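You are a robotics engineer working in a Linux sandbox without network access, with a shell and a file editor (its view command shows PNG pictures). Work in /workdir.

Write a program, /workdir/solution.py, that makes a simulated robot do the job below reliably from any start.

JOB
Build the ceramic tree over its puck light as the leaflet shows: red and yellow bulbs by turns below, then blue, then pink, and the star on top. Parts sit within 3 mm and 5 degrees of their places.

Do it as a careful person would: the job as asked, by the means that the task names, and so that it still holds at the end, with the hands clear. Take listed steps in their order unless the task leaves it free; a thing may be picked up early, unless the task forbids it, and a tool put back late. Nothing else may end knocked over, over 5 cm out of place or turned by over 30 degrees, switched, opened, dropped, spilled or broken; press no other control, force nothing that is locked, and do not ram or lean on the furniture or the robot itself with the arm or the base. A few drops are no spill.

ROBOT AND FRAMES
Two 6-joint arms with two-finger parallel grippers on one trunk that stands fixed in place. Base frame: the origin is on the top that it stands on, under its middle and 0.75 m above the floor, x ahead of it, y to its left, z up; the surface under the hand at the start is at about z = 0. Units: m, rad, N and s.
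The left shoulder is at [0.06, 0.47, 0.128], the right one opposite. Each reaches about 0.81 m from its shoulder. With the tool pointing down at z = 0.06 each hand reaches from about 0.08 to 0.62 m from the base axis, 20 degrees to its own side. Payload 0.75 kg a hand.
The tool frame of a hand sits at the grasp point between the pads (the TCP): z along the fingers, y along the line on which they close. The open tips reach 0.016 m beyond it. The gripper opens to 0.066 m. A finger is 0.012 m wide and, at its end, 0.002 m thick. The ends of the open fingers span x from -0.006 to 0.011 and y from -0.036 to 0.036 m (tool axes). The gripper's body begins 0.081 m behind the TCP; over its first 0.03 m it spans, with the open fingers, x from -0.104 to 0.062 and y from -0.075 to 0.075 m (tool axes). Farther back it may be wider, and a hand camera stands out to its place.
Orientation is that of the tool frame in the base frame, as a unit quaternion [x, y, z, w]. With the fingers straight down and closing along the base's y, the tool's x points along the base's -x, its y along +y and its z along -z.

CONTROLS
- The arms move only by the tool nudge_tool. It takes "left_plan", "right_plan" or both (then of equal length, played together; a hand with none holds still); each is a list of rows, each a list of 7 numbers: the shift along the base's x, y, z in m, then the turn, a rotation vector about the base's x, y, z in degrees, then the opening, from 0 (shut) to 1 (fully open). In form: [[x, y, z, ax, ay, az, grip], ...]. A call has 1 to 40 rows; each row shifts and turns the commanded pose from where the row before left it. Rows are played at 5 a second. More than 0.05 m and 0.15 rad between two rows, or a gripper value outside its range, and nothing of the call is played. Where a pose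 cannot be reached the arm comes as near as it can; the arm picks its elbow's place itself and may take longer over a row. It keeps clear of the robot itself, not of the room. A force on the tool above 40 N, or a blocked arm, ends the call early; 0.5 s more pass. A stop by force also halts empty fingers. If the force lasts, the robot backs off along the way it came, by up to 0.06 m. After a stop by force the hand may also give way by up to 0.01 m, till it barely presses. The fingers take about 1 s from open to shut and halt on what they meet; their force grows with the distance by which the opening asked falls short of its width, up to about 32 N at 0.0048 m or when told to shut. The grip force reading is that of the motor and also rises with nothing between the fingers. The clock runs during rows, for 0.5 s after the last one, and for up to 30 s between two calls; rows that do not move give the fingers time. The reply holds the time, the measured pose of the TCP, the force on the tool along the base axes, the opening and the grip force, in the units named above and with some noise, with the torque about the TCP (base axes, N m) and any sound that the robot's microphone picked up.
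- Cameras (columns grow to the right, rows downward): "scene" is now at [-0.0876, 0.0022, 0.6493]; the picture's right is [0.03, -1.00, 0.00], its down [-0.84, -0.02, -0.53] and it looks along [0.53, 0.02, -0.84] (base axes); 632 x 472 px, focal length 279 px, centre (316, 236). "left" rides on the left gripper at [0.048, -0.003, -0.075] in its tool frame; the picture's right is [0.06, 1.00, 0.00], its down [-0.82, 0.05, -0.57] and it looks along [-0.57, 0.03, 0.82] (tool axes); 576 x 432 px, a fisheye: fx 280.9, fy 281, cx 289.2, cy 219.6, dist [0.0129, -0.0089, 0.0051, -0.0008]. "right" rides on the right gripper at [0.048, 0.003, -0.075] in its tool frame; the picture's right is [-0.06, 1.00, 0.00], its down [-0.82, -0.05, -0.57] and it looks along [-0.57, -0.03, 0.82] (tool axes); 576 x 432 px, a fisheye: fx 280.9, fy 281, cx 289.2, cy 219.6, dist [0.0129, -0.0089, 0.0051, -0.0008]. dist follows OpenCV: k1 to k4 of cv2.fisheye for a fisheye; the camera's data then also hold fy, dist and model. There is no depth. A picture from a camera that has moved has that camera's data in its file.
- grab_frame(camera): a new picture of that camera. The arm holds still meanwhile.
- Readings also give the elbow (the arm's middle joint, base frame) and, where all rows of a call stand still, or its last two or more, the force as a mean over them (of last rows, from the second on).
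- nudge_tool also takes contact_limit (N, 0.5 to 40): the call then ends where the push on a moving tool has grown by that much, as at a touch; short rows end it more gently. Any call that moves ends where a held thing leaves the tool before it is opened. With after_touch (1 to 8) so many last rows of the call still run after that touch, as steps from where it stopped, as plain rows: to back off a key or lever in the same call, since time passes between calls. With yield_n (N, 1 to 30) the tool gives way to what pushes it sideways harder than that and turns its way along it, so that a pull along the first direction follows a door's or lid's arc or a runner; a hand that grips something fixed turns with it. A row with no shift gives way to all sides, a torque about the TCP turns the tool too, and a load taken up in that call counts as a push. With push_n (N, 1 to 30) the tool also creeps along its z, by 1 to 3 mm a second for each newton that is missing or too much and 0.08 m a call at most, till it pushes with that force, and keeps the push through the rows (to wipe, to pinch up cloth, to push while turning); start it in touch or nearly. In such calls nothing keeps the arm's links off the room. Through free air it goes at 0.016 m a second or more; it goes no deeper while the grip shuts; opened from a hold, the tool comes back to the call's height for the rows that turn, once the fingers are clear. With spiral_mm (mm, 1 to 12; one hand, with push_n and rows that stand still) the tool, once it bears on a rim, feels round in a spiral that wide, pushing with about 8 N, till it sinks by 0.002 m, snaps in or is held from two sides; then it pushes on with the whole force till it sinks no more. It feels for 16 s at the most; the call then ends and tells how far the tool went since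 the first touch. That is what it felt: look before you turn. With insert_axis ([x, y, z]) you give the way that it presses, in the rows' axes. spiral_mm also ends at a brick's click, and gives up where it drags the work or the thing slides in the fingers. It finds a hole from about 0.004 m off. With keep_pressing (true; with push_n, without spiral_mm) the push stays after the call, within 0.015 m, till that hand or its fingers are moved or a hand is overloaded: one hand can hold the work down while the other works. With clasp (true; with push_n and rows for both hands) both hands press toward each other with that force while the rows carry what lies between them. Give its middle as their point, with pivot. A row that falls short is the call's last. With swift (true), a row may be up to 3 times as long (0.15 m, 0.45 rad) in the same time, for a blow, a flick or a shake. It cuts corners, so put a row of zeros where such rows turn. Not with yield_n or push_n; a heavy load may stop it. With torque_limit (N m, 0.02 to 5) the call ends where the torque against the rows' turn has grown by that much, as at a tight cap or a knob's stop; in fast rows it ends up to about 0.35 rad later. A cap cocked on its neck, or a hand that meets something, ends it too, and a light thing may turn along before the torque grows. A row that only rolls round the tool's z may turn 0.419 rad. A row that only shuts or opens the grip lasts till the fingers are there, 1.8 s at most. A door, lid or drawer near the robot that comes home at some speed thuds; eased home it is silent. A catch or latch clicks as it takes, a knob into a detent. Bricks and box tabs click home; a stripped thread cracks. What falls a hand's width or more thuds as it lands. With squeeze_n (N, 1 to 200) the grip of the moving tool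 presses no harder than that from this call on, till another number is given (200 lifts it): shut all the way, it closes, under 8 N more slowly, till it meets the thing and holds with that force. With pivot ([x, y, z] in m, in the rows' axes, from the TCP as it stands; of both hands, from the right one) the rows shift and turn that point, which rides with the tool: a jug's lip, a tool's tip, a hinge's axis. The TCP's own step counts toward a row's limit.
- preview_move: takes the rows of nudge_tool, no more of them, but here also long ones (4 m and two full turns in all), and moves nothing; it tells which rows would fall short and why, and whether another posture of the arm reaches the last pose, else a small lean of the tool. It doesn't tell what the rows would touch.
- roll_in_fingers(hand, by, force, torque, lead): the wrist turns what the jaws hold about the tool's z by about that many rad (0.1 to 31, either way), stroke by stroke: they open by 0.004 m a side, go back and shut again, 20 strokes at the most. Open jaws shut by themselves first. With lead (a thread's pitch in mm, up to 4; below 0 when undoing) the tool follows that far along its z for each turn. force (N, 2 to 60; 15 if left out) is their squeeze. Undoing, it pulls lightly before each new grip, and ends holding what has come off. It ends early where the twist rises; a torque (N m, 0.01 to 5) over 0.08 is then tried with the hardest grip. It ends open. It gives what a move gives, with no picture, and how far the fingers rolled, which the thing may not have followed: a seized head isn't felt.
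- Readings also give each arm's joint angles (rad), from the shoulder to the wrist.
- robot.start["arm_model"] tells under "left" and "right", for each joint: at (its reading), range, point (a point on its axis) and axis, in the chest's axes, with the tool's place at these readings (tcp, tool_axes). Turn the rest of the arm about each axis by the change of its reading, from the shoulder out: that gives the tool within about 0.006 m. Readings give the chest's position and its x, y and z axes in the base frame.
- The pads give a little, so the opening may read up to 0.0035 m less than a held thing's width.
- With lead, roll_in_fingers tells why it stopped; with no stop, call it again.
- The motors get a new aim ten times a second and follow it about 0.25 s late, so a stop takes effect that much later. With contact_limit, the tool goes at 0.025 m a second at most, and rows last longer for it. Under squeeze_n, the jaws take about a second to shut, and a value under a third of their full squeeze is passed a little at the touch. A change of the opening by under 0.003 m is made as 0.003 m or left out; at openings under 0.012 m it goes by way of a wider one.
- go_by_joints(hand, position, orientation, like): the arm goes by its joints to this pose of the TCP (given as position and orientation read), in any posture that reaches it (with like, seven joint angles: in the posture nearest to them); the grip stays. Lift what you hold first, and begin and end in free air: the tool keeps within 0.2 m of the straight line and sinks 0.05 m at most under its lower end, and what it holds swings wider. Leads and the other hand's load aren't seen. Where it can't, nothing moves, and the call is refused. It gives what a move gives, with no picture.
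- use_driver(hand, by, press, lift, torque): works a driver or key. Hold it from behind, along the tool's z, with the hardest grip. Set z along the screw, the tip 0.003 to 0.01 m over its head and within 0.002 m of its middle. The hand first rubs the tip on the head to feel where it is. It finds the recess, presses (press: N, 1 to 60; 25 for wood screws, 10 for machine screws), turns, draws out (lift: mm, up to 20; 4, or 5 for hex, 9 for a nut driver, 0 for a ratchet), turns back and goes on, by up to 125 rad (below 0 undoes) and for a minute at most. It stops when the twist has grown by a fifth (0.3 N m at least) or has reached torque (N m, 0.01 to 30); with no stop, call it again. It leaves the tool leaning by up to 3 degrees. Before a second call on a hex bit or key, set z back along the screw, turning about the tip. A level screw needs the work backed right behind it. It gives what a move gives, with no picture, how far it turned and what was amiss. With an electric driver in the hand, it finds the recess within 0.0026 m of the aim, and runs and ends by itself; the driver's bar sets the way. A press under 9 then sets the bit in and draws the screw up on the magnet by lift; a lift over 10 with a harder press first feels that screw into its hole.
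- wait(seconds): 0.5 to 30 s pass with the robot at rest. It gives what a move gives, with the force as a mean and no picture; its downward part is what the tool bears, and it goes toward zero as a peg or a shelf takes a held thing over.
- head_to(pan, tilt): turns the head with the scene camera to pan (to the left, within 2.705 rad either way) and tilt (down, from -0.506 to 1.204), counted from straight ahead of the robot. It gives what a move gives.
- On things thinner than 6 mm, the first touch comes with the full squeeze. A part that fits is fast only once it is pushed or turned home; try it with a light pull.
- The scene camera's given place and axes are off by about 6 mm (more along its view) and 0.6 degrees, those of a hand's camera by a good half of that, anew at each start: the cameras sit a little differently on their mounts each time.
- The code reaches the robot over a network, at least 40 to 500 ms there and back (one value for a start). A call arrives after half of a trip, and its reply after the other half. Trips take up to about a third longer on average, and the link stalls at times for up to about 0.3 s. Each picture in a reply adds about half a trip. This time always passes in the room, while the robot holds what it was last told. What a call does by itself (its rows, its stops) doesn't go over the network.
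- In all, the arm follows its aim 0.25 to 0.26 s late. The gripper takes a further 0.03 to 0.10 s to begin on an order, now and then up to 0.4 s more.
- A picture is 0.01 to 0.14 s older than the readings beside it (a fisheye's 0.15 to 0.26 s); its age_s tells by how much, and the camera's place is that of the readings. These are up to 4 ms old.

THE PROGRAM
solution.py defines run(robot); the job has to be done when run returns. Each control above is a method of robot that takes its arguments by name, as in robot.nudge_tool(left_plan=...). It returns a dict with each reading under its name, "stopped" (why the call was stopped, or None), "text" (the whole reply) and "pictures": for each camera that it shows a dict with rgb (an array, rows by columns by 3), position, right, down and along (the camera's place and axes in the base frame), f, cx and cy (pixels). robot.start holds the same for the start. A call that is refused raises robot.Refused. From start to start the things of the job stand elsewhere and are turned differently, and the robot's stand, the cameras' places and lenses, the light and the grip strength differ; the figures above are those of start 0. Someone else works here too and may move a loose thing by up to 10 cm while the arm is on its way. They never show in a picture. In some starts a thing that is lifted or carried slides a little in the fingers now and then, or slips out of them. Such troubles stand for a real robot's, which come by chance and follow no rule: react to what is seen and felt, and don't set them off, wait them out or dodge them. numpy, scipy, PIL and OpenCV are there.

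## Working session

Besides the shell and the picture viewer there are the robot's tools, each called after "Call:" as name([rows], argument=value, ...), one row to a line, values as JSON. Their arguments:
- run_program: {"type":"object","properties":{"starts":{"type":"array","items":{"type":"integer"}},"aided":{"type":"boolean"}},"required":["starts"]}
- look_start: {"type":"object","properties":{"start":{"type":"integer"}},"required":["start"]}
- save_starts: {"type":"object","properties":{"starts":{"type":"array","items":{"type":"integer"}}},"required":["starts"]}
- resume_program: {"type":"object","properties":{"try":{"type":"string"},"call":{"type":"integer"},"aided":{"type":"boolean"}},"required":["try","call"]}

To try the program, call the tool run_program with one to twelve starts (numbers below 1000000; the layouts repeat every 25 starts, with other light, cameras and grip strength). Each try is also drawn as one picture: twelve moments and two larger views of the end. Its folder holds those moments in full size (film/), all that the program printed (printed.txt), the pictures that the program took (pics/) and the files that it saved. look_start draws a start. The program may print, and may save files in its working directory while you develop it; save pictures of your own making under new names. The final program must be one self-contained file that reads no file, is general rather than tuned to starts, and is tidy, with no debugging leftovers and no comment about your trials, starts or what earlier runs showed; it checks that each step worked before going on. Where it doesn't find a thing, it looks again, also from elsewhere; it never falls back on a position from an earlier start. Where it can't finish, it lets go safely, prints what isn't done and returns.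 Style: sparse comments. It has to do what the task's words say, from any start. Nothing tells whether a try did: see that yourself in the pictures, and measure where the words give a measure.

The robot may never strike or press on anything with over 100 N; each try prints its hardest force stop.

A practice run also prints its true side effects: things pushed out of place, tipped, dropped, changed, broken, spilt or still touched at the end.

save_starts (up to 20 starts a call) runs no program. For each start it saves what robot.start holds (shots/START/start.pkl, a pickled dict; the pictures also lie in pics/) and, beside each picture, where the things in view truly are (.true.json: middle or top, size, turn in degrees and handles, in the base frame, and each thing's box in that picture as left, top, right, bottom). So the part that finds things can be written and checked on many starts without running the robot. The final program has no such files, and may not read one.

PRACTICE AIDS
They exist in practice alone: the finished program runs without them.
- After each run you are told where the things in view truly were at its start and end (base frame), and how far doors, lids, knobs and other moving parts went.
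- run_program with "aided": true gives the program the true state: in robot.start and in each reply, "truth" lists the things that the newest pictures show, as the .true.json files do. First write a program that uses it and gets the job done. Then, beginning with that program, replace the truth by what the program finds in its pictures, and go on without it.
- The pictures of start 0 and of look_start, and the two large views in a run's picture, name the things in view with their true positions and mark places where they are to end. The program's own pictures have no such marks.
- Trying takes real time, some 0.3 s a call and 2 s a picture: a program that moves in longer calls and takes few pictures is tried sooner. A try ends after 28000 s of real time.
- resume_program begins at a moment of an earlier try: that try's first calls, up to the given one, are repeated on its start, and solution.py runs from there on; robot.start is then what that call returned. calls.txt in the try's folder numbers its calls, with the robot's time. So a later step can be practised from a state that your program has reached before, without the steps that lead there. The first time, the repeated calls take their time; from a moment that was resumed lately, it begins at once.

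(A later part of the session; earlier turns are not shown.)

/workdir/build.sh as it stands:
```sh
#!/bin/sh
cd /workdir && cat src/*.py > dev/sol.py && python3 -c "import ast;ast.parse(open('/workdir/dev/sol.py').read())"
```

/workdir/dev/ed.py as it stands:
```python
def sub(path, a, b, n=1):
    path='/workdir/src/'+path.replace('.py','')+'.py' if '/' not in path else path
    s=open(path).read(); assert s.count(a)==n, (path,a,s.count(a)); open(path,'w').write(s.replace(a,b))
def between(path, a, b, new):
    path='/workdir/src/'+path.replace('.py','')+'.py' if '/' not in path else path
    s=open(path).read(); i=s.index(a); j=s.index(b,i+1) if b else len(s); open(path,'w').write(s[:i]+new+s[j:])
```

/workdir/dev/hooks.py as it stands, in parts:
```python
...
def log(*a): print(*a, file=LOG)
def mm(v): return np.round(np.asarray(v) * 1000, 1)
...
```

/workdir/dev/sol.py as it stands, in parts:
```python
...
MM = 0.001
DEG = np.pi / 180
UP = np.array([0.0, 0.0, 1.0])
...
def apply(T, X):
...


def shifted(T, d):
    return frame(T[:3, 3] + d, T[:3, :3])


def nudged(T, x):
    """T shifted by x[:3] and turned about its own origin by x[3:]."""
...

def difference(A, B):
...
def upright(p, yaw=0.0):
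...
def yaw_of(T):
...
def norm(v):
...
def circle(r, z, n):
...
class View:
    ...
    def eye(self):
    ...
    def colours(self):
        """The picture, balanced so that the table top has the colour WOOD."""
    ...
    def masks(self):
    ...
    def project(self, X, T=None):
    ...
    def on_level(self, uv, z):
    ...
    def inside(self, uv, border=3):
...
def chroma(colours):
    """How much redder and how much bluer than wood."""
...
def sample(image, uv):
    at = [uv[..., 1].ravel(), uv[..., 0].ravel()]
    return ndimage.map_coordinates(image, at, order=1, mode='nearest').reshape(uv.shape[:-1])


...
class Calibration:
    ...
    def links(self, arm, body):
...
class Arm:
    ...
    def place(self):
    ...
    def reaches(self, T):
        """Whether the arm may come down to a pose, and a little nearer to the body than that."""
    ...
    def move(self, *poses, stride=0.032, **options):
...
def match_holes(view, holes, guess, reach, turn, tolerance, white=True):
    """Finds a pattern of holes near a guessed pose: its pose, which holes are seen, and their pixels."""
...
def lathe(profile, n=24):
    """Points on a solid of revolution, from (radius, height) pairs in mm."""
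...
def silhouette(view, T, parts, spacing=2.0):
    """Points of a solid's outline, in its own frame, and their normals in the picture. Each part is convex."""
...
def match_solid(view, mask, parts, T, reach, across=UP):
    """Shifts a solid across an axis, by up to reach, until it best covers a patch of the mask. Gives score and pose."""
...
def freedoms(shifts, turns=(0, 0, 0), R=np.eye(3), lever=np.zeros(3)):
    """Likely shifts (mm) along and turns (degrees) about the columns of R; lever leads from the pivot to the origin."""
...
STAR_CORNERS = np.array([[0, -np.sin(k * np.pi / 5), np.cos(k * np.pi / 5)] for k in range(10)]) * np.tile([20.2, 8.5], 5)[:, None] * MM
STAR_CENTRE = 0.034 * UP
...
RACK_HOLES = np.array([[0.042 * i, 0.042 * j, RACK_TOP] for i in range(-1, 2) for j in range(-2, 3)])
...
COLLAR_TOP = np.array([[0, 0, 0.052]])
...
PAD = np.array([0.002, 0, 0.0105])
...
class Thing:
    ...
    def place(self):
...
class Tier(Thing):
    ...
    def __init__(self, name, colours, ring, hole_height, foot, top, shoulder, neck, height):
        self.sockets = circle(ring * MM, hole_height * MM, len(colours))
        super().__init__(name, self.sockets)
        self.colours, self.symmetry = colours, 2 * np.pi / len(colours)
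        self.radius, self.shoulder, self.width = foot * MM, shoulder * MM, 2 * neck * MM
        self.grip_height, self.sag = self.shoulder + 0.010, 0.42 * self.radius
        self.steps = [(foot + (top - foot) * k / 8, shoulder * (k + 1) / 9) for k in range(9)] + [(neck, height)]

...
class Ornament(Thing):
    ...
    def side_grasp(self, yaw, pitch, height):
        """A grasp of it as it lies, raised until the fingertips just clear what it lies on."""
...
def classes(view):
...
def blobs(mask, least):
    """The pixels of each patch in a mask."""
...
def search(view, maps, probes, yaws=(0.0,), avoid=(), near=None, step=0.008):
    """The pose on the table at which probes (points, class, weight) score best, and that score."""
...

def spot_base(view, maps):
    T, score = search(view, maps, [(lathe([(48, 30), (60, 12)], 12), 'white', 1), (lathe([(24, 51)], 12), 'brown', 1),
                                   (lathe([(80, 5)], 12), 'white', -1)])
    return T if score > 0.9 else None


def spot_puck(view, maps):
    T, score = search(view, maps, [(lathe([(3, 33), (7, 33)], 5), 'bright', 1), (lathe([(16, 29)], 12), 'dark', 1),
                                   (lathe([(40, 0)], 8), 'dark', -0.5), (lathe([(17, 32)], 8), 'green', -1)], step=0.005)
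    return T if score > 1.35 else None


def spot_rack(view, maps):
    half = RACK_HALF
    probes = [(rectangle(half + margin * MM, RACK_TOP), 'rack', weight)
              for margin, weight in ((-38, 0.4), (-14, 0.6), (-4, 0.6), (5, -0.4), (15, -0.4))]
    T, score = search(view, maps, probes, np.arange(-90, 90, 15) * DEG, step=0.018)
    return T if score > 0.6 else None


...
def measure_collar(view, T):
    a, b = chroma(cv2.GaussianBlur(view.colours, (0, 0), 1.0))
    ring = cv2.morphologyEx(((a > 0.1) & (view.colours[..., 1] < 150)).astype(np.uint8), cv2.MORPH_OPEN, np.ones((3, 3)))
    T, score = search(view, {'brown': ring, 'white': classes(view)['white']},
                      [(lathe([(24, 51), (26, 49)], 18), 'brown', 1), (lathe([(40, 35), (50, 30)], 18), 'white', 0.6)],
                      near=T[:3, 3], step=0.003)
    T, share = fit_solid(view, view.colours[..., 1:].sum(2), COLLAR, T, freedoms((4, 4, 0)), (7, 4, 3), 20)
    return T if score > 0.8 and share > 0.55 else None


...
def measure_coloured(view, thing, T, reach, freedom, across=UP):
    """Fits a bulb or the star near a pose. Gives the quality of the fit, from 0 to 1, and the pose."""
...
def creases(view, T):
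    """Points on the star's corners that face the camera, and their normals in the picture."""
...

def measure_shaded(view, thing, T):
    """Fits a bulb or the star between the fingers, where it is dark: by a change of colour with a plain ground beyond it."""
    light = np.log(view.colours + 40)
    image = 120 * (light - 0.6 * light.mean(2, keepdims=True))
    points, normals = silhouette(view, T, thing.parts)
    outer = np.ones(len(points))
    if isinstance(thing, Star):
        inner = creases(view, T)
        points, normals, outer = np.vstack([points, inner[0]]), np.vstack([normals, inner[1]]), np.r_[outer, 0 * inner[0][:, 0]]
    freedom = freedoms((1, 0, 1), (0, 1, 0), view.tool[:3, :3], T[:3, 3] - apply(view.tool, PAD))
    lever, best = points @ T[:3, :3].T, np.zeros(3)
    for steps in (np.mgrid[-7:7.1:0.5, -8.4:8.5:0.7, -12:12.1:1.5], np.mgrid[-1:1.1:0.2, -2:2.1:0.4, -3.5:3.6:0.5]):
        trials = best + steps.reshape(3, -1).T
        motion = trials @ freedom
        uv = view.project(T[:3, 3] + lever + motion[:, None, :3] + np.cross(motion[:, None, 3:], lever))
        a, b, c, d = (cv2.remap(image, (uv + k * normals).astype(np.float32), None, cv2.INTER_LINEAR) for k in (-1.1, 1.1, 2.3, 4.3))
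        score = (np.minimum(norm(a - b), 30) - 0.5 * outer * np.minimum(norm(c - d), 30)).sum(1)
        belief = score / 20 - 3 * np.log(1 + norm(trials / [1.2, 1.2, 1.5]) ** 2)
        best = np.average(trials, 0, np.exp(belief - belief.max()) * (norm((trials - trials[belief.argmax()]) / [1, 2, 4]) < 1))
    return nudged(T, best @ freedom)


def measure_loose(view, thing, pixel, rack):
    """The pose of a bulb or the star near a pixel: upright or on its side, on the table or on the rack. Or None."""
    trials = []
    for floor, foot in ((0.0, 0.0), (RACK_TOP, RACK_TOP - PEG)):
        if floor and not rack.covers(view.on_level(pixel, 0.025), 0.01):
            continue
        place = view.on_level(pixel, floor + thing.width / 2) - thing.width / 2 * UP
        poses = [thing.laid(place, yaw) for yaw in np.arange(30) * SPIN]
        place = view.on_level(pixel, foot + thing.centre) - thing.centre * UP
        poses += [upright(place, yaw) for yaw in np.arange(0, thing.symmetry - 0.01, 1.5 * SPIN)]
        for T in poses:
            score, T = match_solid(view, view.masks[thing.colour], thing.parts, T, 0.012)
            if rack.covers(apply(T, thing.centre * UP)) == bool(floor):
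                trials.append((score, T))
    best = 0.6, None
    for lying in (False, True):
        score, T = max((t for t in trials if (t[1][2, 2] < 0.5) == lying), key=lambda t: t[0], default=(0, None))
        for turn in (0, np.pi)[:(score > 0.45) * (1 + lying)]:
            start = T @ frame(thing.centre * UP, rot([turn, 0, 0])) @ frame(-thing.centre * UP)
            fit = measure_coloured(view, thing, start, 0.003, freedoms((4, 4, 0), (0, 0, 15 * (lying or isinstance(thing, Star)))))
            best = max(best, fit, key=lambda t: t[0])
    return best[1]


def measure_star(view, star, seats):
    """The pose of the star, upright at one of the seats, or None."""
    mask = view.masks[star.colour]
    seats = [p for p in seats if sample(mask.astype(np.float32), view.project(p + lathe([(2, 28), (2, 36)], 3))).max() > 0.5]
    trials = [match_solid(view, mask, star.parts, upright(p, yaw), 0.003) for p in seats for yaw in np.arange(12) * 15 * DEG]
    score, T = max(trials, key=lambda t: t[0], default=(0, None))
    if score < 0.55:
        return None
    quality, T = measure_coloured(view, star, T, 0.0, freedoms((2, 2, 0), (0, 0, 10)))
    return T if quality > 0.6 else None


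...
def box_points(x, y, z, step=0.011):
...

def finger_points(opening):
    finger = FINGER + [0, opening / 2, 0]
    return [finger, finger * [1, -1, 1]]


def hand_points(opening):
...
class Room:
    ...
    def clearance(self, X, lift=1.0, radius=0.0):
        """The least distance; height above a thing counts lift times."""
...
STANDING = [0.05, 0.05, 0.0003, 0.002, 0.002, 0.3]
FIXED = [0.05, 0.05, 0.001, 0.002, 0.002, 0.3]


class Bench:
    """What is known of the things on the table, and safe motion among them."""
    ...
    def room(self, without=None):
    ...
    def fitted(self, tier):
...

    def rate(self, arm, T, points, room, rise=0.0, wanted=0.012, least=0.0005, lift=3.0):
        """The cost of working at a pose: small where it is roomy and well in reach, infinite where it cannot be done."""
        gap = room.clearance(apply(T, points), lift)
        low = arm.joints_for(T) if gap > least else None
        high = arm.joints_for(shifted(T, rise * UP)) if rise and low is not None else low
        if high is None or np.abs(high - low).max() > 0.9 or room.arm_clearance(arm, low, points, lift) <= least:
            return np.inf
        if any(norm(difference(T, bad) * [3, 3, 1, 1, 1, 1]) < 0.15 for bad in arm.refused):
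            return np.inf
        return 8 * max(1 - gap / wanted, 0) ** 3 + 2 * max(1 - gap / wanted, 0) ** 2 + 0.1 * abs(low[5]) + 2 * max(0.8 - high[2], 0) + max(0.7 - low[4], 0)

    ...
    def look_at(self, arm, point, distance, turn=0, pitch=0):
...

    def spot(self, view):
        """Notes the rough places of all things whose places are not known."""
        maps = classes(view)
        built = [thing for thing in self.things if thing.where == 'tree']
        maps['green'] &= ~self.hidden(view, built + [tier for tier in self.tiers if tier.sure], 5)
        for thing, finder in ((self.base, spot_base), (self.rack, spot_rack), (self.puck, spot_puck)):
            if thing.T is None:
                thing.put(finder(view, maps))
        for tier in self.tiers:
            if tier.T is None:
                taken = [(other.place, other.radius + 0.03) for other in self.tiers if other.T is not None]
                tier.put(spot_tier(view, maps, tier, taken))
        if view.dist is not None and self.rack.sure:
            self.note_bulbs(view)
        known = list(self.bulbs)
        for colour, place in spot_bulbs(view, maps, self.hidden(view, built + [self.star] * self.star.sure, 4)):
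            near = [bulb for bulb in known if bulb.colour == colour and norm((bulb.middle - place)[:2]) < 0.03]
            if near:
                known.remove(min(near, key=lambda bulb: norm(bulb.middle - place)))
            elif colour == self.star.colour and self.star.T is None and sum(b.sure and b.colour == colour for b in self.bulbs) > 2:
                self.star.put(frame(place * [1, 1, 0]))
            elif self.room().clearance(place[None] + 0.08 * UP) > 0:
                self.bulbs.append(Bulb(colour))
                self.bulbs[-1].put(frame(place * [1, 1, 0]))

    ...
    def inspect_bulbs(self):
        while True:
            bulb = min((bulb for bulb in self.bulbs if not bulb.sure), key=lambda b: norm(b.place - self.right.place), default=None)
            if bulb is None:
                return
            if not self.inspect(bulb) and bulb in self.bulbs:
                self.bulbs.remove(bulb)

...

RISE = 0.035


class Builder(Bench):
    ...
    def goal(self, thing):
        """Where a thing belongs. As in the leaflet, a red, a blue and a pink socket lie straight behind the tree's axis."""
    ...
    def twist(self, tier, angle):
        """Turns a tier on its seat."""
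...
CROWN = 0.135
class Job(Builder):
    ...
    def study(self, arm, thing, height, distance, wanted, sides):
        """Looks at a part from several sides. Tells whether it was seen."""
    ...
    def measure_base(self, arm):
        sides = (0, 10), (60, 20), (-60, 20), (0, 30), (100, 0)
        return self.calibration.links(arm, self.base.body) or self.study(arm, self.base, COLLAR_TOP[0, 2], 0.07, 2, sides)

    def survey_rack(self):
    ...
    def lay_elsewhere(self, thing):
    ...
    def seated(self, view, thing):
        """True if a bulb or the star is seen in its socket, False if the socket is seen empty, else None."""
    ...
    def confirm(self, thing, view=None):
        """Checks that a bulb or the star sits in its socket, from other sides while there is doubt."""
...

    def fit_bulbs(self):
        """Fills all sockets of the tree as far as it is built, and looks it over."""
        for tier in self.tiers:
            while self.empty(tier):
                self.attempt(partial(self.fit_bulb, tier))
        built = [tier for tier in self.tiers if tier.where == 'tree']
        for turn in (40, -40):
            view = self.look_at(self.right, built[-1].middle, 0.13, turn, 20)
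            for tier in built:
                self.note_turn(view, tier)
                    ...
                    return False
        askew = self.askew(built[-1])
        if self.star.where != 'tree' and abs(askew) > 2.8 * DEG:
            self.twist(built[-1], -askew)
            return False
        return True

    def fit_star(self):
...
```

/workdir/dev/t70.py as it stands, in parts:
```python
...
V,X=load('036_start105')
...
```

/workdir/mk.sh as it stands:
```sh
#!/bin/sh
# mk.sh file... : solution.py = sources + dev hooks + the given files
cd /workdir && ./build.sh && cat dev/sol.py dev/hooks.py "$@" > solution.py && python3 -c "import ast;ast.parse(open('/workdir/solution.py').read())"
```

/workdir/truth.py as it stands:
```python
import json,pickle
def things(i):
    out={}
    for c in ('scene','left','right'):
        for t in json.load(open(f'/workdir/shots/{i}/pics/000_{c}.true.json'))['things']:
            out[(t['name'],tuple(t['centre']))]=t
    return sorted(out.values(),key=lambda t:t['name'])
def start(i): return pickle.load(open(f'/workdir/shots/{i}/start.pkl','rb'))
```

```bash
cd /workdir; cd dev; cat > e81.py <<'EOF'
from ed import *
sub('i_tree', '''        askew = self.askew(built[-1])
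        if self.star.where != 'tree' and abs(askew) > 2.8 * DEG:
            self.twist(built[-1], -askew)
            return False
        return True
''', '''        return self.star.where == 'tree' or self.aligned(built[-1])
''')
sub('i_tree', '''    def fit_bulbs(self):''', '''    def aligned(self, tier):
        """Whether a tier may stay as it is. If fitting its bulbs has turned it, it is turned back."""
        askew, limit = self.askew(tier), max(2.8 * DEG - abs(yaw_of(self.goal(tier))), 1.6 * DEG)
        if abs(askew) < limit or tier.twists > 2:
            return True
        tier.twists += 1
        self.twist(tier, -askew)
        return False

    def fit_bulbs(self):''')
sub('d_parts', "        self.colours, self.symmetry = colours, 2 * np.pi / len(colours)\n", "        self.colours, self.symmetry, self.twists = colours, 2 * np.pi / len(colours), 0\n")
EOF
python3 e81.py; cd ..; for m in black autopep8 pyflakes flake8 pylint yapf ruff; do python3 -c "import $m" 2>/dev/null && echo have $m; done; awk 'length>120{print FILENAME":"FNR": "length}' src/*.py | wc -l;  awk 'length>120{print FILENAME":"FNR": "$0}' src/*.py | sed 's/^src\///' | cut -c1-260
```

```text
47
d_holes.py:159:     window = cv2.warpAffine(mask.astype(np.float32), np.c_[np.eye(2), pixels - corner], tuple((size + 2 * pixels).tolist()))
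d_parts.py:5: STAR_CORNERS = np.array([[0, -np.sin(k * np.pi / 5), np.cos(k * np.pi / 5)] for k in range(10)]) * np.tile([20.2, 8.5], 5)[:, None] * MM
d_parts.py:11:     return [np.vstack([kite + [0.0036, 0, 0], kite - [0.0036, 0, 0]]) for kite in kites] + [lathe([(5.2, 10), (5.2, 26)], 12)]
d_parts.py:127:         return [lathe([(self.radius / MM, 0), self.steps[-2]], 16), lathe([(self.width / 2 / MM, 0), self.steps[-1]], 12)]
d_parts.py:131:         return np.vstack([lathe([(self.radius / MM, 0)], 24)] + [p * [1, 1, 0] + circle(0.0095, 0, 6) for p in self.sockets])
d_parts.py:164:         return [(cost, [self.side_grasp(180, pitch, self.waist)]) for pitch, cost in {48: 0, 42: 0.7, 53: 1.0, 36: 2.0}.items()]
e_scene.py:89:                                    (lathe([(40, 0)], 8), 'dark', -0.5), (lathe([(17, 32)], 8), 'green', -1)], step=0.005)
e_scene.py:109:             if not (view.inside(uv).all() and -0.12 < place[0] < 0.6 and abs(place[1]) < 0.6 and 45e-6 < area < 1500e-6):
e_scene.py:124:     ring = cv2.morphologyEx(((a > 0.1) & (view.colours[..., 1] < 150)).astype(np.uint8), cv2.MORPH_OPEN, np.ones((3, 3)))
e_scene.py:134:     T = max((match_holes(view, RACK_HOLES, T, 0.035, 15 * DEG, 0.006, False) for view in views), key=lambda m: len(m[1]))[0]
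e_scene.py:136:     marks += [view.on_level(patch.mean(0), 0.03) for view in views for mask in view.masks.values() for patch in blobs(mask, 25)]
e_scene.py:156:         votes += sample(view.masks[bulb.colour].astype(np.float32), view.project([apply(T, core) for T in poses])).mean(1)
e_scene.py:198:     points = (STAR_CORNERS[facing, None] + STAR_CENTRE + np.linspace(-2.5, 2.5, 10)[:, None] * [MM, 0, 0]).reshape(-1, 3)
e_scene.py:204:     """Fits a bulb or the star between the fingers, where it is dark: by a change of colour with a plain ground beyond it."""
e_scene.py:211:         points, normals, outer = np.vstack([points, inner[0]]), np.vstack([normals, inner[1]]), np.r_[outer, 0 * inner[0][:, 0]]
e_scene.py:218:         a, b, c, d = (cv2.remap(image, (uv + k * normals).astype(np.float32), None, cv2.INTER_LINEAR) for k in (-1.1, 1.1, 2.3, 4.3))
e_scene.py:221:         best = np.average(trials, 0, np.exp(belief - belief.max()) * (norm((trials - trials[belief.argmax()]) / [1, 2, 4]) < 1))
e_scene.py:244:             fit = measure_coloured(view, thing, start, 0.003, freedoms((4, 4, 0), (0, 0, 15 * (lying or isinstance(thing, Star)))))
e_scene.py:252:     seats = [p for p in seats if sample(mask.astype(np.float32), view.project(p + lathe([(2, 28), (2, 36)], 3))).max() > 0.5]
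e_scene.py:253:     trials = [match_solid(view, mask, star.parts, upright(p, yaw), 0.003) for p in seats for yaw in np.arange(12) * 15 * DEG]
f_room.py:15: FINGER_SECTIONS = np.array([[16, -2, 8.5, 2.5], [-16, -13, 16, 17], [-45, -25, 25, 21], [-52, -27, 27, 42], [-75, -24, 24, 42]])
f_room.py:17:                    for low, high, thick in [[np.interp(-z, -FINGER_SECTIONS[:, 0], FINGER_SECTIONS[:, k]) for k in (1, 2, 3)]]
f_room.py:53:             aside = np.hypot(np.maximum(np.abs(c * dx + s * dy) - B[:, 3], 0), np.maximum(np.abs(c * dy - s * dx) - B[:, 4], 0))
f_room.py:55:             least = min(least, np.where((aside > 0) & (above > 0), np.hypot(aside, above), np.maximum(aside, above)).min())
g_bench.py:28:         return [thing for thing in self.parts + [self.star] + self.bulbs if thing.T is not None and thing.where != 'hand']
g_bench.py:74:             route = [T for T, after in zip(route, route[1:]) if min(norm(difference(T, U)) for U in (after, arm.T)) > 0.005] + [goal]
g_bench.py:81:             need = np.minimum(0.025, np.minimum(gaps[0] - 0.003 + 0.25 * gone, gaps[-1] - 0.003 + 0.25 * (gone[-1] - gone)))
g_bench.py:91:         """The cost of working at a pose: small where it is roomy and well in reach, infinite where it cannot be done."""
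g_bench.py:99:         return 8 * max(1 - gap / wanted, 0) ** 3 + 2 * max(1 - gap / wanted, 0) ** 2 + 0.1 * abs(low[5]) + 2 * max(0.8 - high[2], 0) + max(0.7 - low[4], 0)
g_bench.py:104:         options = sorted((abs(a - turn) + 2 * abs(b - pitch) + 1500 * farther, a, b, farther) for farther in (0, 0.04, 0.08)
g_bench.py:287:         errors = [thing.place - spotted for thing, spotted in self.landmarks if thing.sure and norm(thing.place - spotted) < 0.025]
g_bench.py:308:         for arm, x, y in ((self.right, 0.38, -0.18), (self.right, 0.18, -0.18), (self.right, 0.24, -0.4), (self.right, 0.42, -0.4),
g_bench.py:309:                           (self.right, 0.02, -0.22), (self.left, 0.38, 0.08), (self.left, 0.18, 0.1), (self.left, 0.35, 0.33),
g_bench.py:335:             elif colour == self.star.colour and self.star.T is None and sum(b.sure and b.colour == colour for b in self.bulbs) > 2:
g_bench.py:355:             bulb = min((bulb for bulb in self.bulbs if not bulb.sure), key=lambda b: norm(b.place - self.right.place), default=None)
h_job.py:12:         """Where a thing belongs. As in the leaflet, a red, a blue and a pink socket lie straight behind the tree's axis."""
h_job.py:27:         return next((t for t in sorted(rated, key=lambda t: t[0]) if t[0] < np.inf and arm.reaches(t[1])), (np.inf, None))
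h_job.py:43:                 for picking, k in sorted((self.rate(arm, shifted(thing.T @ T, slack), points, room, RISE), k) for k, T in enumerate(poses)):
h_job.py:54:         """Corrects the tool's pose until a point of it is within a level and a vertical distance of where it should be."""
h_job.py:79:             roomy = self.room(thing).clearance(apply(shifted(T, 0.003 * UP * thing.lying), hand_points(opening))) > -0.002
h_job.py:204:         """Feeds a peg into its socket in steps too short to tip the tier. Tells whether it is far enough in to drop home."""
h_job.py:226:         arm.move(shifted(above, max(arm.place[2] - above[2, 3] - 0.008, 0.007) * UP), shifted(above, 0.002 * UP), stride=0.008)
h_job.py:238:         for error in np.array([[0, 0], [0, 0], [0, 0], [1.8, 0], [-1.8, 0], [0, 1.8], [0, -1.8], [3.4, 0], [-3.4, 0]]) * MM:
i_tree.py:58:         return self.calibration.links(arm, self.base.body) or self.study(arm, self.base, COLLAR_TOP[0, 2], 0.07, 2, sides)
i_tree.py:122:             near = [bulb for bulb in self.bulbs if bulb.where == 'table' and norm(bulb.middle - self.base.place) < CROWN]
i_tree.py:176:         quality, T = measure_coloured(view, thing, thing.T, 0.003, freedoms((2, 2, 0), (0, 0, 5 * (thing is self.star))))
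i_tree.py:254:                 if not all([self.seated(view, thing) is not False or self.confirm(thing) for thing in self.fitted(tier)]):
```

```bash
cd /workdir; ./build.sh; cp dev/sol.py dev/sol_before_tidy.py; cd dev; cat > e82.py <<'EOF'
from ed import *
sub('d_holes', '''    window = cv2.warpAffine(mask.astype(np.float32), np.c_[np.eye(2), pixels - corner], tuple((size + 2 * pixels).tolist()))
''', '''    extent = tuple((size + 2 * pixels).tolist())
    window = cv2.warpAffine(mask.astype(np.float32), np.c_[np.eye(2), pixels - corner], extent)
''')
sub('d_parts', '''STAR_CORNERS = np.array([[0, -np.sin(k * np.pi / 5), np.cos(k * np.pi / 5)] for k in range(10)]) * np.tile([20.2, 8.5], 5)[:, None] * MM
''', '''STAR_CORNERS = np.array([[0, -r * np.sin(k * np.pi / 5), r * np.cos(k * np.pi / 5)]
                         for k, r in enumerate([20.2, 8.5] * 5)]) * MM
''')
sub('d_parts', '''    return [np.vstack([kite + [0.0036, 0, 0], kite - [0.0036, 0, 0]]) for kite in kites] + [lathe([(5.2, 10), (5.2, 26)], 12)]
''', '''    stem = lathe([(5.2, 10), (5.2, 26)], 12)
    return [np.vstack([kite + [0.0036, 0, 0], kite - [0.0036, 0, 0]]) for kite in kites] + [stem]
''')
sub('d_parts', '''        return [lathe([(self.radius / MM, 0), self.steps[-2]], 16), lathe([(self.width / 2 / MM, 0), self.steps[-1]], 12)]
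''', '''        return [lathe([(self.radius / MM, 0), self.steps[-2]], 16),
                lathe([(self.width / 2 / MM, 0), self.steps[-1]], 12)]
''')
sub('d_parts', '''        return np.vstack([lathe([(self.radius / MM, 0)], 24)] + [p * [1, 1, 0] + circle(0.0095, 0, 6) for p in self.sockets])
''', '''        return np.vstack([circle(self.radius, 0, 24)] + [p * [1, 1, 0] + circle(0.0095, 0, 6) for p in self.sockets])
''')
sub('d_parts', '''        return [(cost, [self.side_grasp(180, pitch, self.waist)]) for pitch, cost in {48: 0, 42: 0.7, 53: 1.0, 36: 2.0}.items()]
''', '''        pitches = {48: 0, 42: 0.7, 53: 1.0, 36: 2.0}
        return [(cost, [self.side_grasp(180, pitch, self.waist)]) for pitch, cost in pitches.items()]
''')
between('e_scene', 'def spot_puck', 'def spot_rack', '''def spot_puck(view, maps):
    probes = [(lathe([(3, 33), (7, 33)], 5), 'bright', 1), (lathe([(16, 29)], 12), 'dark', 1),
              (lathe([(40, 0)], 8), 'dark', -0.5), (lathe([(17, 32)], 8), 'green', -1)]
    T, score = search(view, maps, probes, step=0.005)
    return T if score > 1.35 else None


''')
between('e_scene', 'def spot_base', 'def spot_puck', '''def spot_base(view, maps):
    probes = [(lathe([(48, 30), (60, 12)], 12), 'white', 1), (lathe([(24, 51)], 12), 'brown', 1),
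              (lathe([(80, 5)], 12), 'white', -1)]
    T, score = search(view, maps, probes)
    return T if score > 0.9 else None


''')
sub('e_scene', '''            if not (view.inside(uv).all() and -0.12 < place[0] < 0.6 and abs(place[1]) < 0.6 and 45e-6 < area < 1500e-6):
                continue
''', '''            on_table = -0.12 < place[0] < 0.6 and abs(place[1]) < 0.6
            if not (view.inside(uv).all() and on_table and 45e-6 < area < 1500e-6):
                continue
''')
sub('e_scene', '''    a, b = chroma(cv2.GaussianBlur(view.colours, (0, 0), 1.0))
    ring = cv2.morphologyEx(((a > 0.1) & (view.colours[..., 1] < 150)).astype(np.uint8), cv2.MORPH_OPEN, np.ones((3, 3)))
    T, score = search(view, {'brown': ring, 'white': classes(view)['white']},
                      [(lathe([(24, 51), (26, 49)], 18), 'brown', 1), (lathe([(40, 35), (50, 30)], 18), 'white', 0.6)],
                      near=T[:3, 3], step=0.003)
''', '''    brown = (chroma(cv2.GaussianBlur(view.colours, (0, 0), 1.0))[0] > 0.1) & (view.colours[..., 1] < 150)
    ring = cv2.morphologyEx(brown.astype(np.uint8), cv2.MORPH_OPEN, np.ones((3, 3)))
    probes = [(lathe([(24, 51), (26, 49)], 18), 'brown', 1), (lathe([(40, 35), (50, 30)], 18), 'white', 0.6)]
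    T, score = search(view, {'brown': ring, 'white': classes(view)['white']}, probes, near=T[:3, 3], step=0.003)
''')
sub('e_scene', '''    T = max((match_holes(view, RACK_HOLES, T, 0.035, 15 * DEG, 0.006, False) for view in views), key=lambda m: len(m[1]))[0]
''', '''    matches = [match_holes(view, RACK_HOLES, T, 0.035, 15 * DEG, 0.006, False) for view in views]
    T = max(matches, key=lambda match: len(match[1]))[0]
''')
sub('e_scene', '''    marks += [view.on_level(patch.mean(0), 0.03) for view in views for mask in view.masks.values() for patch in blobs(mask, 25)]
''', '''    marks += [view.on_level(patch.mean(0), 0.03)
              for view in views for mask in view.masks.values() for patch in blobs(mask, 25)]
''')
sub('a_core', '''    return ndimage.map_coordinates(image, at, order=1, mode='nearest').reshape(uv.shape[:-1])
''', '''    return ndimage.map_coordinates(image, at, order=1, mode='nearest').reshape(uv.shape[:-1])
''')
sub('e_scene', '''        votes += sample(view.masks[bulb.colour].astype(np.float32), view.project([apply(T, core) for T in poses])).mean(1)
''', '''        uv = view.project([apply(T, core) for T in poses])
        votes += sample(view.masks[bulb.colour].astype(np.float32), uv).mean(1)
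''')
sub('e_scene', '''    points = (STAR_CORNERS[facing, None] + STAR_CENTRE + np.linspace(-2.5, 2.5, 10)[:, None] * [MM, 0, 0]).reshape(-1, 3)
''', '''    across = np.linspace(-2.5, 2.5, 10)[:, None] * [MM, 0, 0]
    points = (STAR_CORNERS[facing, None] + STAR_CENTRE + across).reshape(-1, 3)
''')
between('e_scene', 'def measure_shaded', 'def measure_loose', '''def measure_shaded(view, thing, T):
    """Fits a bulb or the star in the shade of the fingers, by a change of colour with a plain ground beyond it."""
    light = np.log(view.colours + 40)
    image = 120 * (light - 0.6 * light.mean(2, keepdims=True))
    points, normals = silhouette(view, T, thing.parts)
    outline = len(points)
    if isinstance(thing, Star):
        points, normals = (np.vstack(pair) for pair in zip((points, normals), creases(view, T)))
    outer = np.arange(len(points)) < outline
    freedom = freedoms((1, 0, 1), (0, 1, 0), view.tool[:3, :3], T[:3, 3] - apply(view.tool, PAD))
    lever, best = points @ T[:3, :3].T, np.zeros(3)
    for steps in (np.mgrid[-7:7.1:0.5, -8.4:8.5:0.7, -12:12.1:1.5], np.mgrid[-1:1.1:0.2, -2:2.1:0.4, -3.5:3.6:0.5]):
        trials = best + steps.reshape(3, -1).T
        motion = trials @ freedom
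        uv = view.project(T[:3, 3] + lever + motion[:, None, :3] + np.cross(motion[:, None, 3:], lever))
        a, b, c, d = (cv2.remap(image, (uv + k * normals).astype(np.float32), None, cv2.INTER_LINEAR)
                      for k in (-1.1, 1.1, 2.3, 4.3))
        score = (np.minimum(norm(a - b), 30) - 0.5 * outer * np.minimum(norm(c - d), 30)).sum(1)
        belief = score / 20 - 3 * np.log(1 + norm(trials / [1.2, 1.2, 1.5]) ** 2)
        near = norm((trials - trials[belief.argmax()]) / [1, 2, 4]) < 1
        best = np.average(trials, 0, np.exp(belief - belief.max()) * near)
    return nudged(T, best @ freedom)


''')
sub('e_scene', '''            fit = measure_coloured(view, thing, start, 0.003, freedoms((4, 4, 0), (0, 0, 15 * (lying or isinstance(thing, Star)))))
            best = max(best, fit, key=lambda t: t[0])
''', '''            freedom = freedoms((4, 4, 0), (0, 0, 15 if lying or isinstance(thing, Star) else 0))
            best = max(best, measure_coloured(view, thing, start, 0.003, freedom), key=lambda t: t[0])
''')
sub('e_scene', '''    mask = view.masks[star.colour]
    seats = [p for p in seats if sample(mask.astype(np.float32), view.project(p + lathe([(2, 28), (2, 36)], 3))).max() > 0.5]
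    trials = [match_solid(view, mask, star.parts, upright(p, yaw), 0.003) for p in seats for yaw in np.arange(12) * 15 * DEG]
''', '''    mask, core = view.masks[star.colour].astype(np.float32), lathe([(2, 28), (2, 36)], 3)
    seats = [p for p in seats if sample(mask, view.project(p + core)).max() > 0.5]
    trials = [match_solid(view, mask, star.parts, upright(p, yaw), 0.003)
              for p in seats for yaw in np.arange(12) * 15 * DEG]
''')
between('f_room', 'HAND = ', 'def finger_points', '''def finger_section(z):
    """Points of a finger at a place along the tool's z, all in mm."""
    sections = np.array([[-75, -24, 24, 42], [-52, -27, 27, 42], [-45, -25, 25, 21], [-16, -13, 16, 17],
                         [16, -2, 8.5, 2.5]])
    low, high, thick = (np.interp(z, sections[:, 0], sections[:, k]) for k in (1, 2, 3))
    return [[x, y, z] for x in np.linspace(low, high, int((high - low) // 10) + 2)
            for y in np.linspace(0, thick, int(thick // 11) + 2)]


HAND = np.vstack([box_points((-24, 24), (-75, 75), (-100, -75), 0.013), box_points((40, 62), (-10, 10), (-92, -70)),
                  box_points((-104, -60), (-25, 25), (-130, -90), 0.014)])
FINGER = np.vstack([finger_section(z) for z in (16, 12, 7, 1, -6, -16, -26, -36, -45, -52, -63)]) * MM


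''')
sub('f_room', '''            aside = np.hypot(np.maximum(np.abs(c * dx + s * dy) - B[:, 3], 0), np.maximum(np.abs(c * dy - s * dx) - B[:, 4], 0))
            aside, above = aside - B[:, 5], (X[:, 2:] - B[:, 6]) * lift
            least = min(least, np.where((aside > 0) & (above > 0), np.hypot(aside, above), np.maximum(aside, above)).min())
''', '''            along, across = np.abs(c * dx + s * dy) - B[:, 3], np.abs(c * dy - s * dx) - B[:, 4]
            aside = np.hypot(np.maximum(along, 0), np.maximum(across, 0)) - B[:, 5]
            above = (X[:, 2:] - B[:, 6]) * lift
            gaps = np.where((aside > 0) & (above > 0), np.hypot(aside, above), np.maximum(aside, above))
            least = min(least, gaps.min())
''')
sub('g_bench', '''        return [thing for thing in self.parts + [self.star] + self.bulbs if thing.T is not None and thing.where != 'hand']
''', '''        every = self.parts + [self.star] + self.bulbs
        return [thing for thing in every if thing.T is not None and thing.where != 'hand']
''')
sub('g_bench', '''            route = [T for T, after in zip(route, route[1:]) if min(norm(difference(T, U)) for U in (after, arm.T)) > 0.005] + [goal]
''', '''            route = [T for T, after in zip(route, route[1:])
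                     if min(norm(difference(T, after)), norm(difference(T, arm.T))) > 0.005] + [goal]
''')
sub('g_bench', '''            need = np.minimum(0.025, np.minimum(gaps[0] - 0.003 + 0.25 * gone, gaps[-1] - 0.003 + 0.25 * (gone[-1] - gone)))
''', '''            need = np.minimum(np.minimum(gaps[0] + gone / 4, gaps[-1] + (gone[-1] - gone) / 4) - 0.003, 0.025)
''')
sub('g_bench', '''"""The cost of working at a pose: small where it is roomy and well in reach, infinite where it cannot be done."""''',
 '''"""The cost of working at a pose: small where it is roomy and well in reach, infinite if impossible."""''')
sub('g_bench', '''        return 8 * max(1 - gap / wanted, 0) ** 3 + 2 * max(1 - gap / wanted, 0) ** 2 + 0.1 * abs(low[5]) + 2 * max(0.8 - high[2], 0) + max(0.7 - low[4], 0)
''', '''        tight = max(1 - gap / 0.012, 0)
        return 8 * tight ** 3 + 2 * tight ** 2 + 0.1 * abs(low[5]) + 2 * max(0.8 - high[2], 0) + max(0.7 - low[4], 0)
''')
sub('g_bench', "rise=0.0, wanted=0.012, least", "rise=0.0, least")
sub('g_bench', '''        options = sorted((abs(a - turn) + 2 * abs(b - pitch) + 1500 * farther, a, b, farther) for farther in (0, 0.04, 0.08)
                         for a in range(turn - 120, turn + 121, 20) for b in range(-20, 41, 10))
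''', '''        options = sorted((abs(a - turn) + 2 * abs(b - pitch) + 1500 * farther, a, b, farther)
                         for a in range(turn - 120, turn + 121, 20) for b in range(-20, 41, 10)
                         for farther in (0, 0.04, 0.08))
''')
sub('g_bench', '''        errors = [thing.place - spotted for thing, spotted in self.landmarks if thing.sure and norm(thing.place - spotted) < 0.025]
''', '''        errors = [thing.place - spotted for thing, spotted in self.landmarks
                  if thing.sure and norm(thing.place - spotted) < 0.025]
''')
between('g_bench', "        for arm, x, y in ((self.right, 0.38", '    def spot(self', '''        for x, y in SEARCH_PLACES:
            try:
                yield self.look_at(self.right if y < 0 else self.left, np.array([x, y, 0]), 0.19)
            except Trouble:
                continue

''')
sub('g_bench', '''FIXED = [0.05, 0.05, 0.001, 0.002, 0.002, 0.3]
''', '''FIXED = [0.05, 0.05, 0.001, 0.002, 0.002, 0.3]
SEARCH_PLACES = [(0.38, -0.18), (0.18, -0.18), (0.24, -0.4), (0.42, -0.4), (0.02, -0.22),
                 (0.38, 0.08), (0.18, 0.1), (0.35, 0.33), (0.05, 0.22)]
''')
sub('g_bench', '''        known = list(self.bulbs)
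''', '''        known = list(self.bulbs)
        star_next = self.star.T is None and sum(bulb.sure and bulb.colour == self.star.colour for bulb in known) > 2
''')
sub('g_bench', '''            elif colour == self.star.colour and self.star.T is None and sum(b.sure and b.colour == colour for b in self.bulbs) > 2:
''', '''            elif colour == self.star.colour and self.star.T is None and only_star:
''')
sub('g_bench', "        star_next = self.star.T is None and sum(", "        only_star = sum(")
sub('g_bench', '''        while True:
            bulb = min((bulb for bulb in self.bulbs if not bulb.sure), key=lambda b: norm(b.place - self.right.place), default=None)
            if bulb is None:
                return
''', '''        while not all(bulb.sure for bulb in self.bulbs):
            bulb = min((bulb for bulb in self.bulbs if not bulb.sure), key=lambda b: norm(b.place - self.right.place))
''')
sub('h_job', '''"""Where a thing belongs. As in the leaflet, a red, a blue and a pink socket lie straight behind the tree's axis."""''',
 '''"""Where a thing belongs. As in the leaflet, a red, a blue and a pink socket line up behind the axis."""''')
sub('h_job', '''        return next((t for t in sorted(rated, key=lambda t: t[0]) if t[0] < np.inf and arm.reaches(t[1])), (np.inf, None))
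''', '''        rated.sort(key=lambda t: t[0])
        return next(((cost, T) for cost, T in rated if cost < np.inf and arm.reaches(T)), (np.inf, None))
''')
sub('h_job', '''                for picking, k in sorted((self.rate(arm, shifted(thing.T @ T, slack), points, room, RISE), k) for k, T in enumerate(poses)):
''', '''                ratings = [self.rate(arm, shifted(thing.T @ T, slack), points, room, RISE) for T in poses]
                for k, picking in sorted(enumerate(ratings), key=lambda t: t[1]):
''')
sub('h_job', '''"""Corrects the tool's pose until a point of it is within a level and a vertical distance of where it should be."""''',
 '''"""Corrects the tool's pose until a point of it is within a level and a vertical tolerance (mm)."""''')
sub('h_job', '''            roomy = self.room(thing).clearance(apply(shifted(T, 0.003 * UP * thing.lying), hand_points(opening))) > -0.002
            if norm(difference(thing.T, planned) * [1, 1, 1, 0.02, 0.02, 0.02]) < 0.004 and roomy and arm.reaches(T):
''', '''            gap = self.room(thing).clearance(apply(shifted(T, 0.003 * UP * thing.lying), hand_points(opening)))
            moved = norm(difference(thing.T, planned) * [1, 1, 1, 0.02, 0.02, 0.02])
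            if moved < 0.004 and gap > -0.002 and arm.reaches(T):
''')
sub('h_job', '''"""Feeds a peg into its socket in steps too short to tip the tier. Tells whether it is far enough in to drop home."""''',
 '''"""Feeds a peg into its socket in steps too short to tip the tier. Tells whether it may now drop home."""''')
sub('h_job', '''        arm.move(shifted(above, max(arm.place[2] - above[2, 3] - 0.008, 0.007) * UP), shifted(above, 0.002 * UP), stride=0.008)
''', '''        height = max(arm.place[2] - above[2, 3] - 0.008, 0.007)
        arm.move(shifted(above, height * UP), shifted(above, 0.002 * UP), stride=0.008)
''')
sub('h_job', '''        for error in np.array([[0, 0], [0, 0], [0, 0], [1.8, 0], [-1.8, 0], [0, 1.8], [0, -1.8], [3.4, 0], [-3.4, 0]]) * MM:
''', '''        for error in AIM_ERRORS:
''')
sub('h_job', '''RISE = 0.035
''', '''RISE = 0.035
AIM_ERRORS = np.array([[0, 0], [0, 0], [0, 0], [1.8, 0], [-1.8, 0], [0, 1.8], [0, -1.8], [3.4, 0], [-3.4, 0]]) * MM
''')
sub('i_tree', '''        sides = (0, 10), (60, 20), (-60, 20), (0, 30), (100, 0)
        return self.calibration.links(arm, self.base.body) or self.study(arm, self.base, COLLAR_TOP[0, 2], 0.07, 2, sides)
''', '''        if self.calibration.links(arm, self.base.body):
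            return True
        return self.study(arm, self.base, COLLAR_TOP[0, 2], 0.07, 2, ((0, 10), (60, 20), (-60, 20), (0, 30), (100, 0)))
''')
sub('i_tree', '''            near = [bulb for bulb in self.bulbs if bulb.where == 'table' and norm(bulb.middle - self.base.place) < CROWN]
            if not any(bulb.lying for bulb in near):
                return True
            self.lay_elsewhere(next(bulb for bulb in near if bulb.lying))
''', '''            near = [bulb for bulb in self.bulbs if bulb.lying and norm(bulb.middle - self.base.place) < CROWN]
            if not near:
                return True
            self.lay_elsewhere(near[0])
''')
sub('i_tree', '''        quality, T = measure_coloured(view, thing, thing.T, 0.003, freedoms((2, 2, 0), (0, 0, 5 * (thing is self.star))))
        true = norm(difference(T, thing.T) * [1, 1, 1, 0, 0, 0.05]) < 0.003
        return True if true and quality > thing.least_quality - 0.05 else None
''', '''        freedom = freedoms((2, 2, 0), (0, 0, 5 if thing is self.star else 0))
        quality, T = measure_coloured(view, thing, thing.T, 0.003, freedom)
        miss = norm(difference(T, thing.T) * [1, 1, 1, 0, 0, 0.05])
        return True if miss < 0.003 and quality > thing.least_quality - 0.05 else None
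''')
sub('i_tree', '''                if not all([self.seated(view, thing) is not False or self.confirm(thing) for thing in self.fitted(tier)]):
''', '''                doubtful = [thing for thing in self.fitted(tier) if self.seated(view, thing) is False]
                if not all([self.confirm(thing) for thing in doubtful]):
''')
EOF
python3 e82.py; cd ..; ./build.sh; awk 'length>120{print FILENAME":"FNR": "$0}' src/*.py; cd dev; python3 -c "
import sol,sol_before_tidy as o,numpy as np
print(np.abs(sol.FINGER-o.FINGER).max(), np.abs(sol.STAR_CORNERS-o.STAR_CORNERS).max())
t,u=[m.Tier('l',['r']*6,79.6,13.2,74,35,56.5,21.3,75) for m in (sol,o)]; print(np.abs(t.points-u.points).max())
"
```

```text
3.469446951953614e-18 0.0
0.0
```

```bash
cd /workdir; ./mk.sh dev/full.py; cd dev; timeout 500 python3 dry2.py 7 2>&1 | tail -4
```

```text
== start 7
The tree is built.
costly yel:5.81/90 blu:2.51/54
sim 788 s, cpu 32 s, views 105
```

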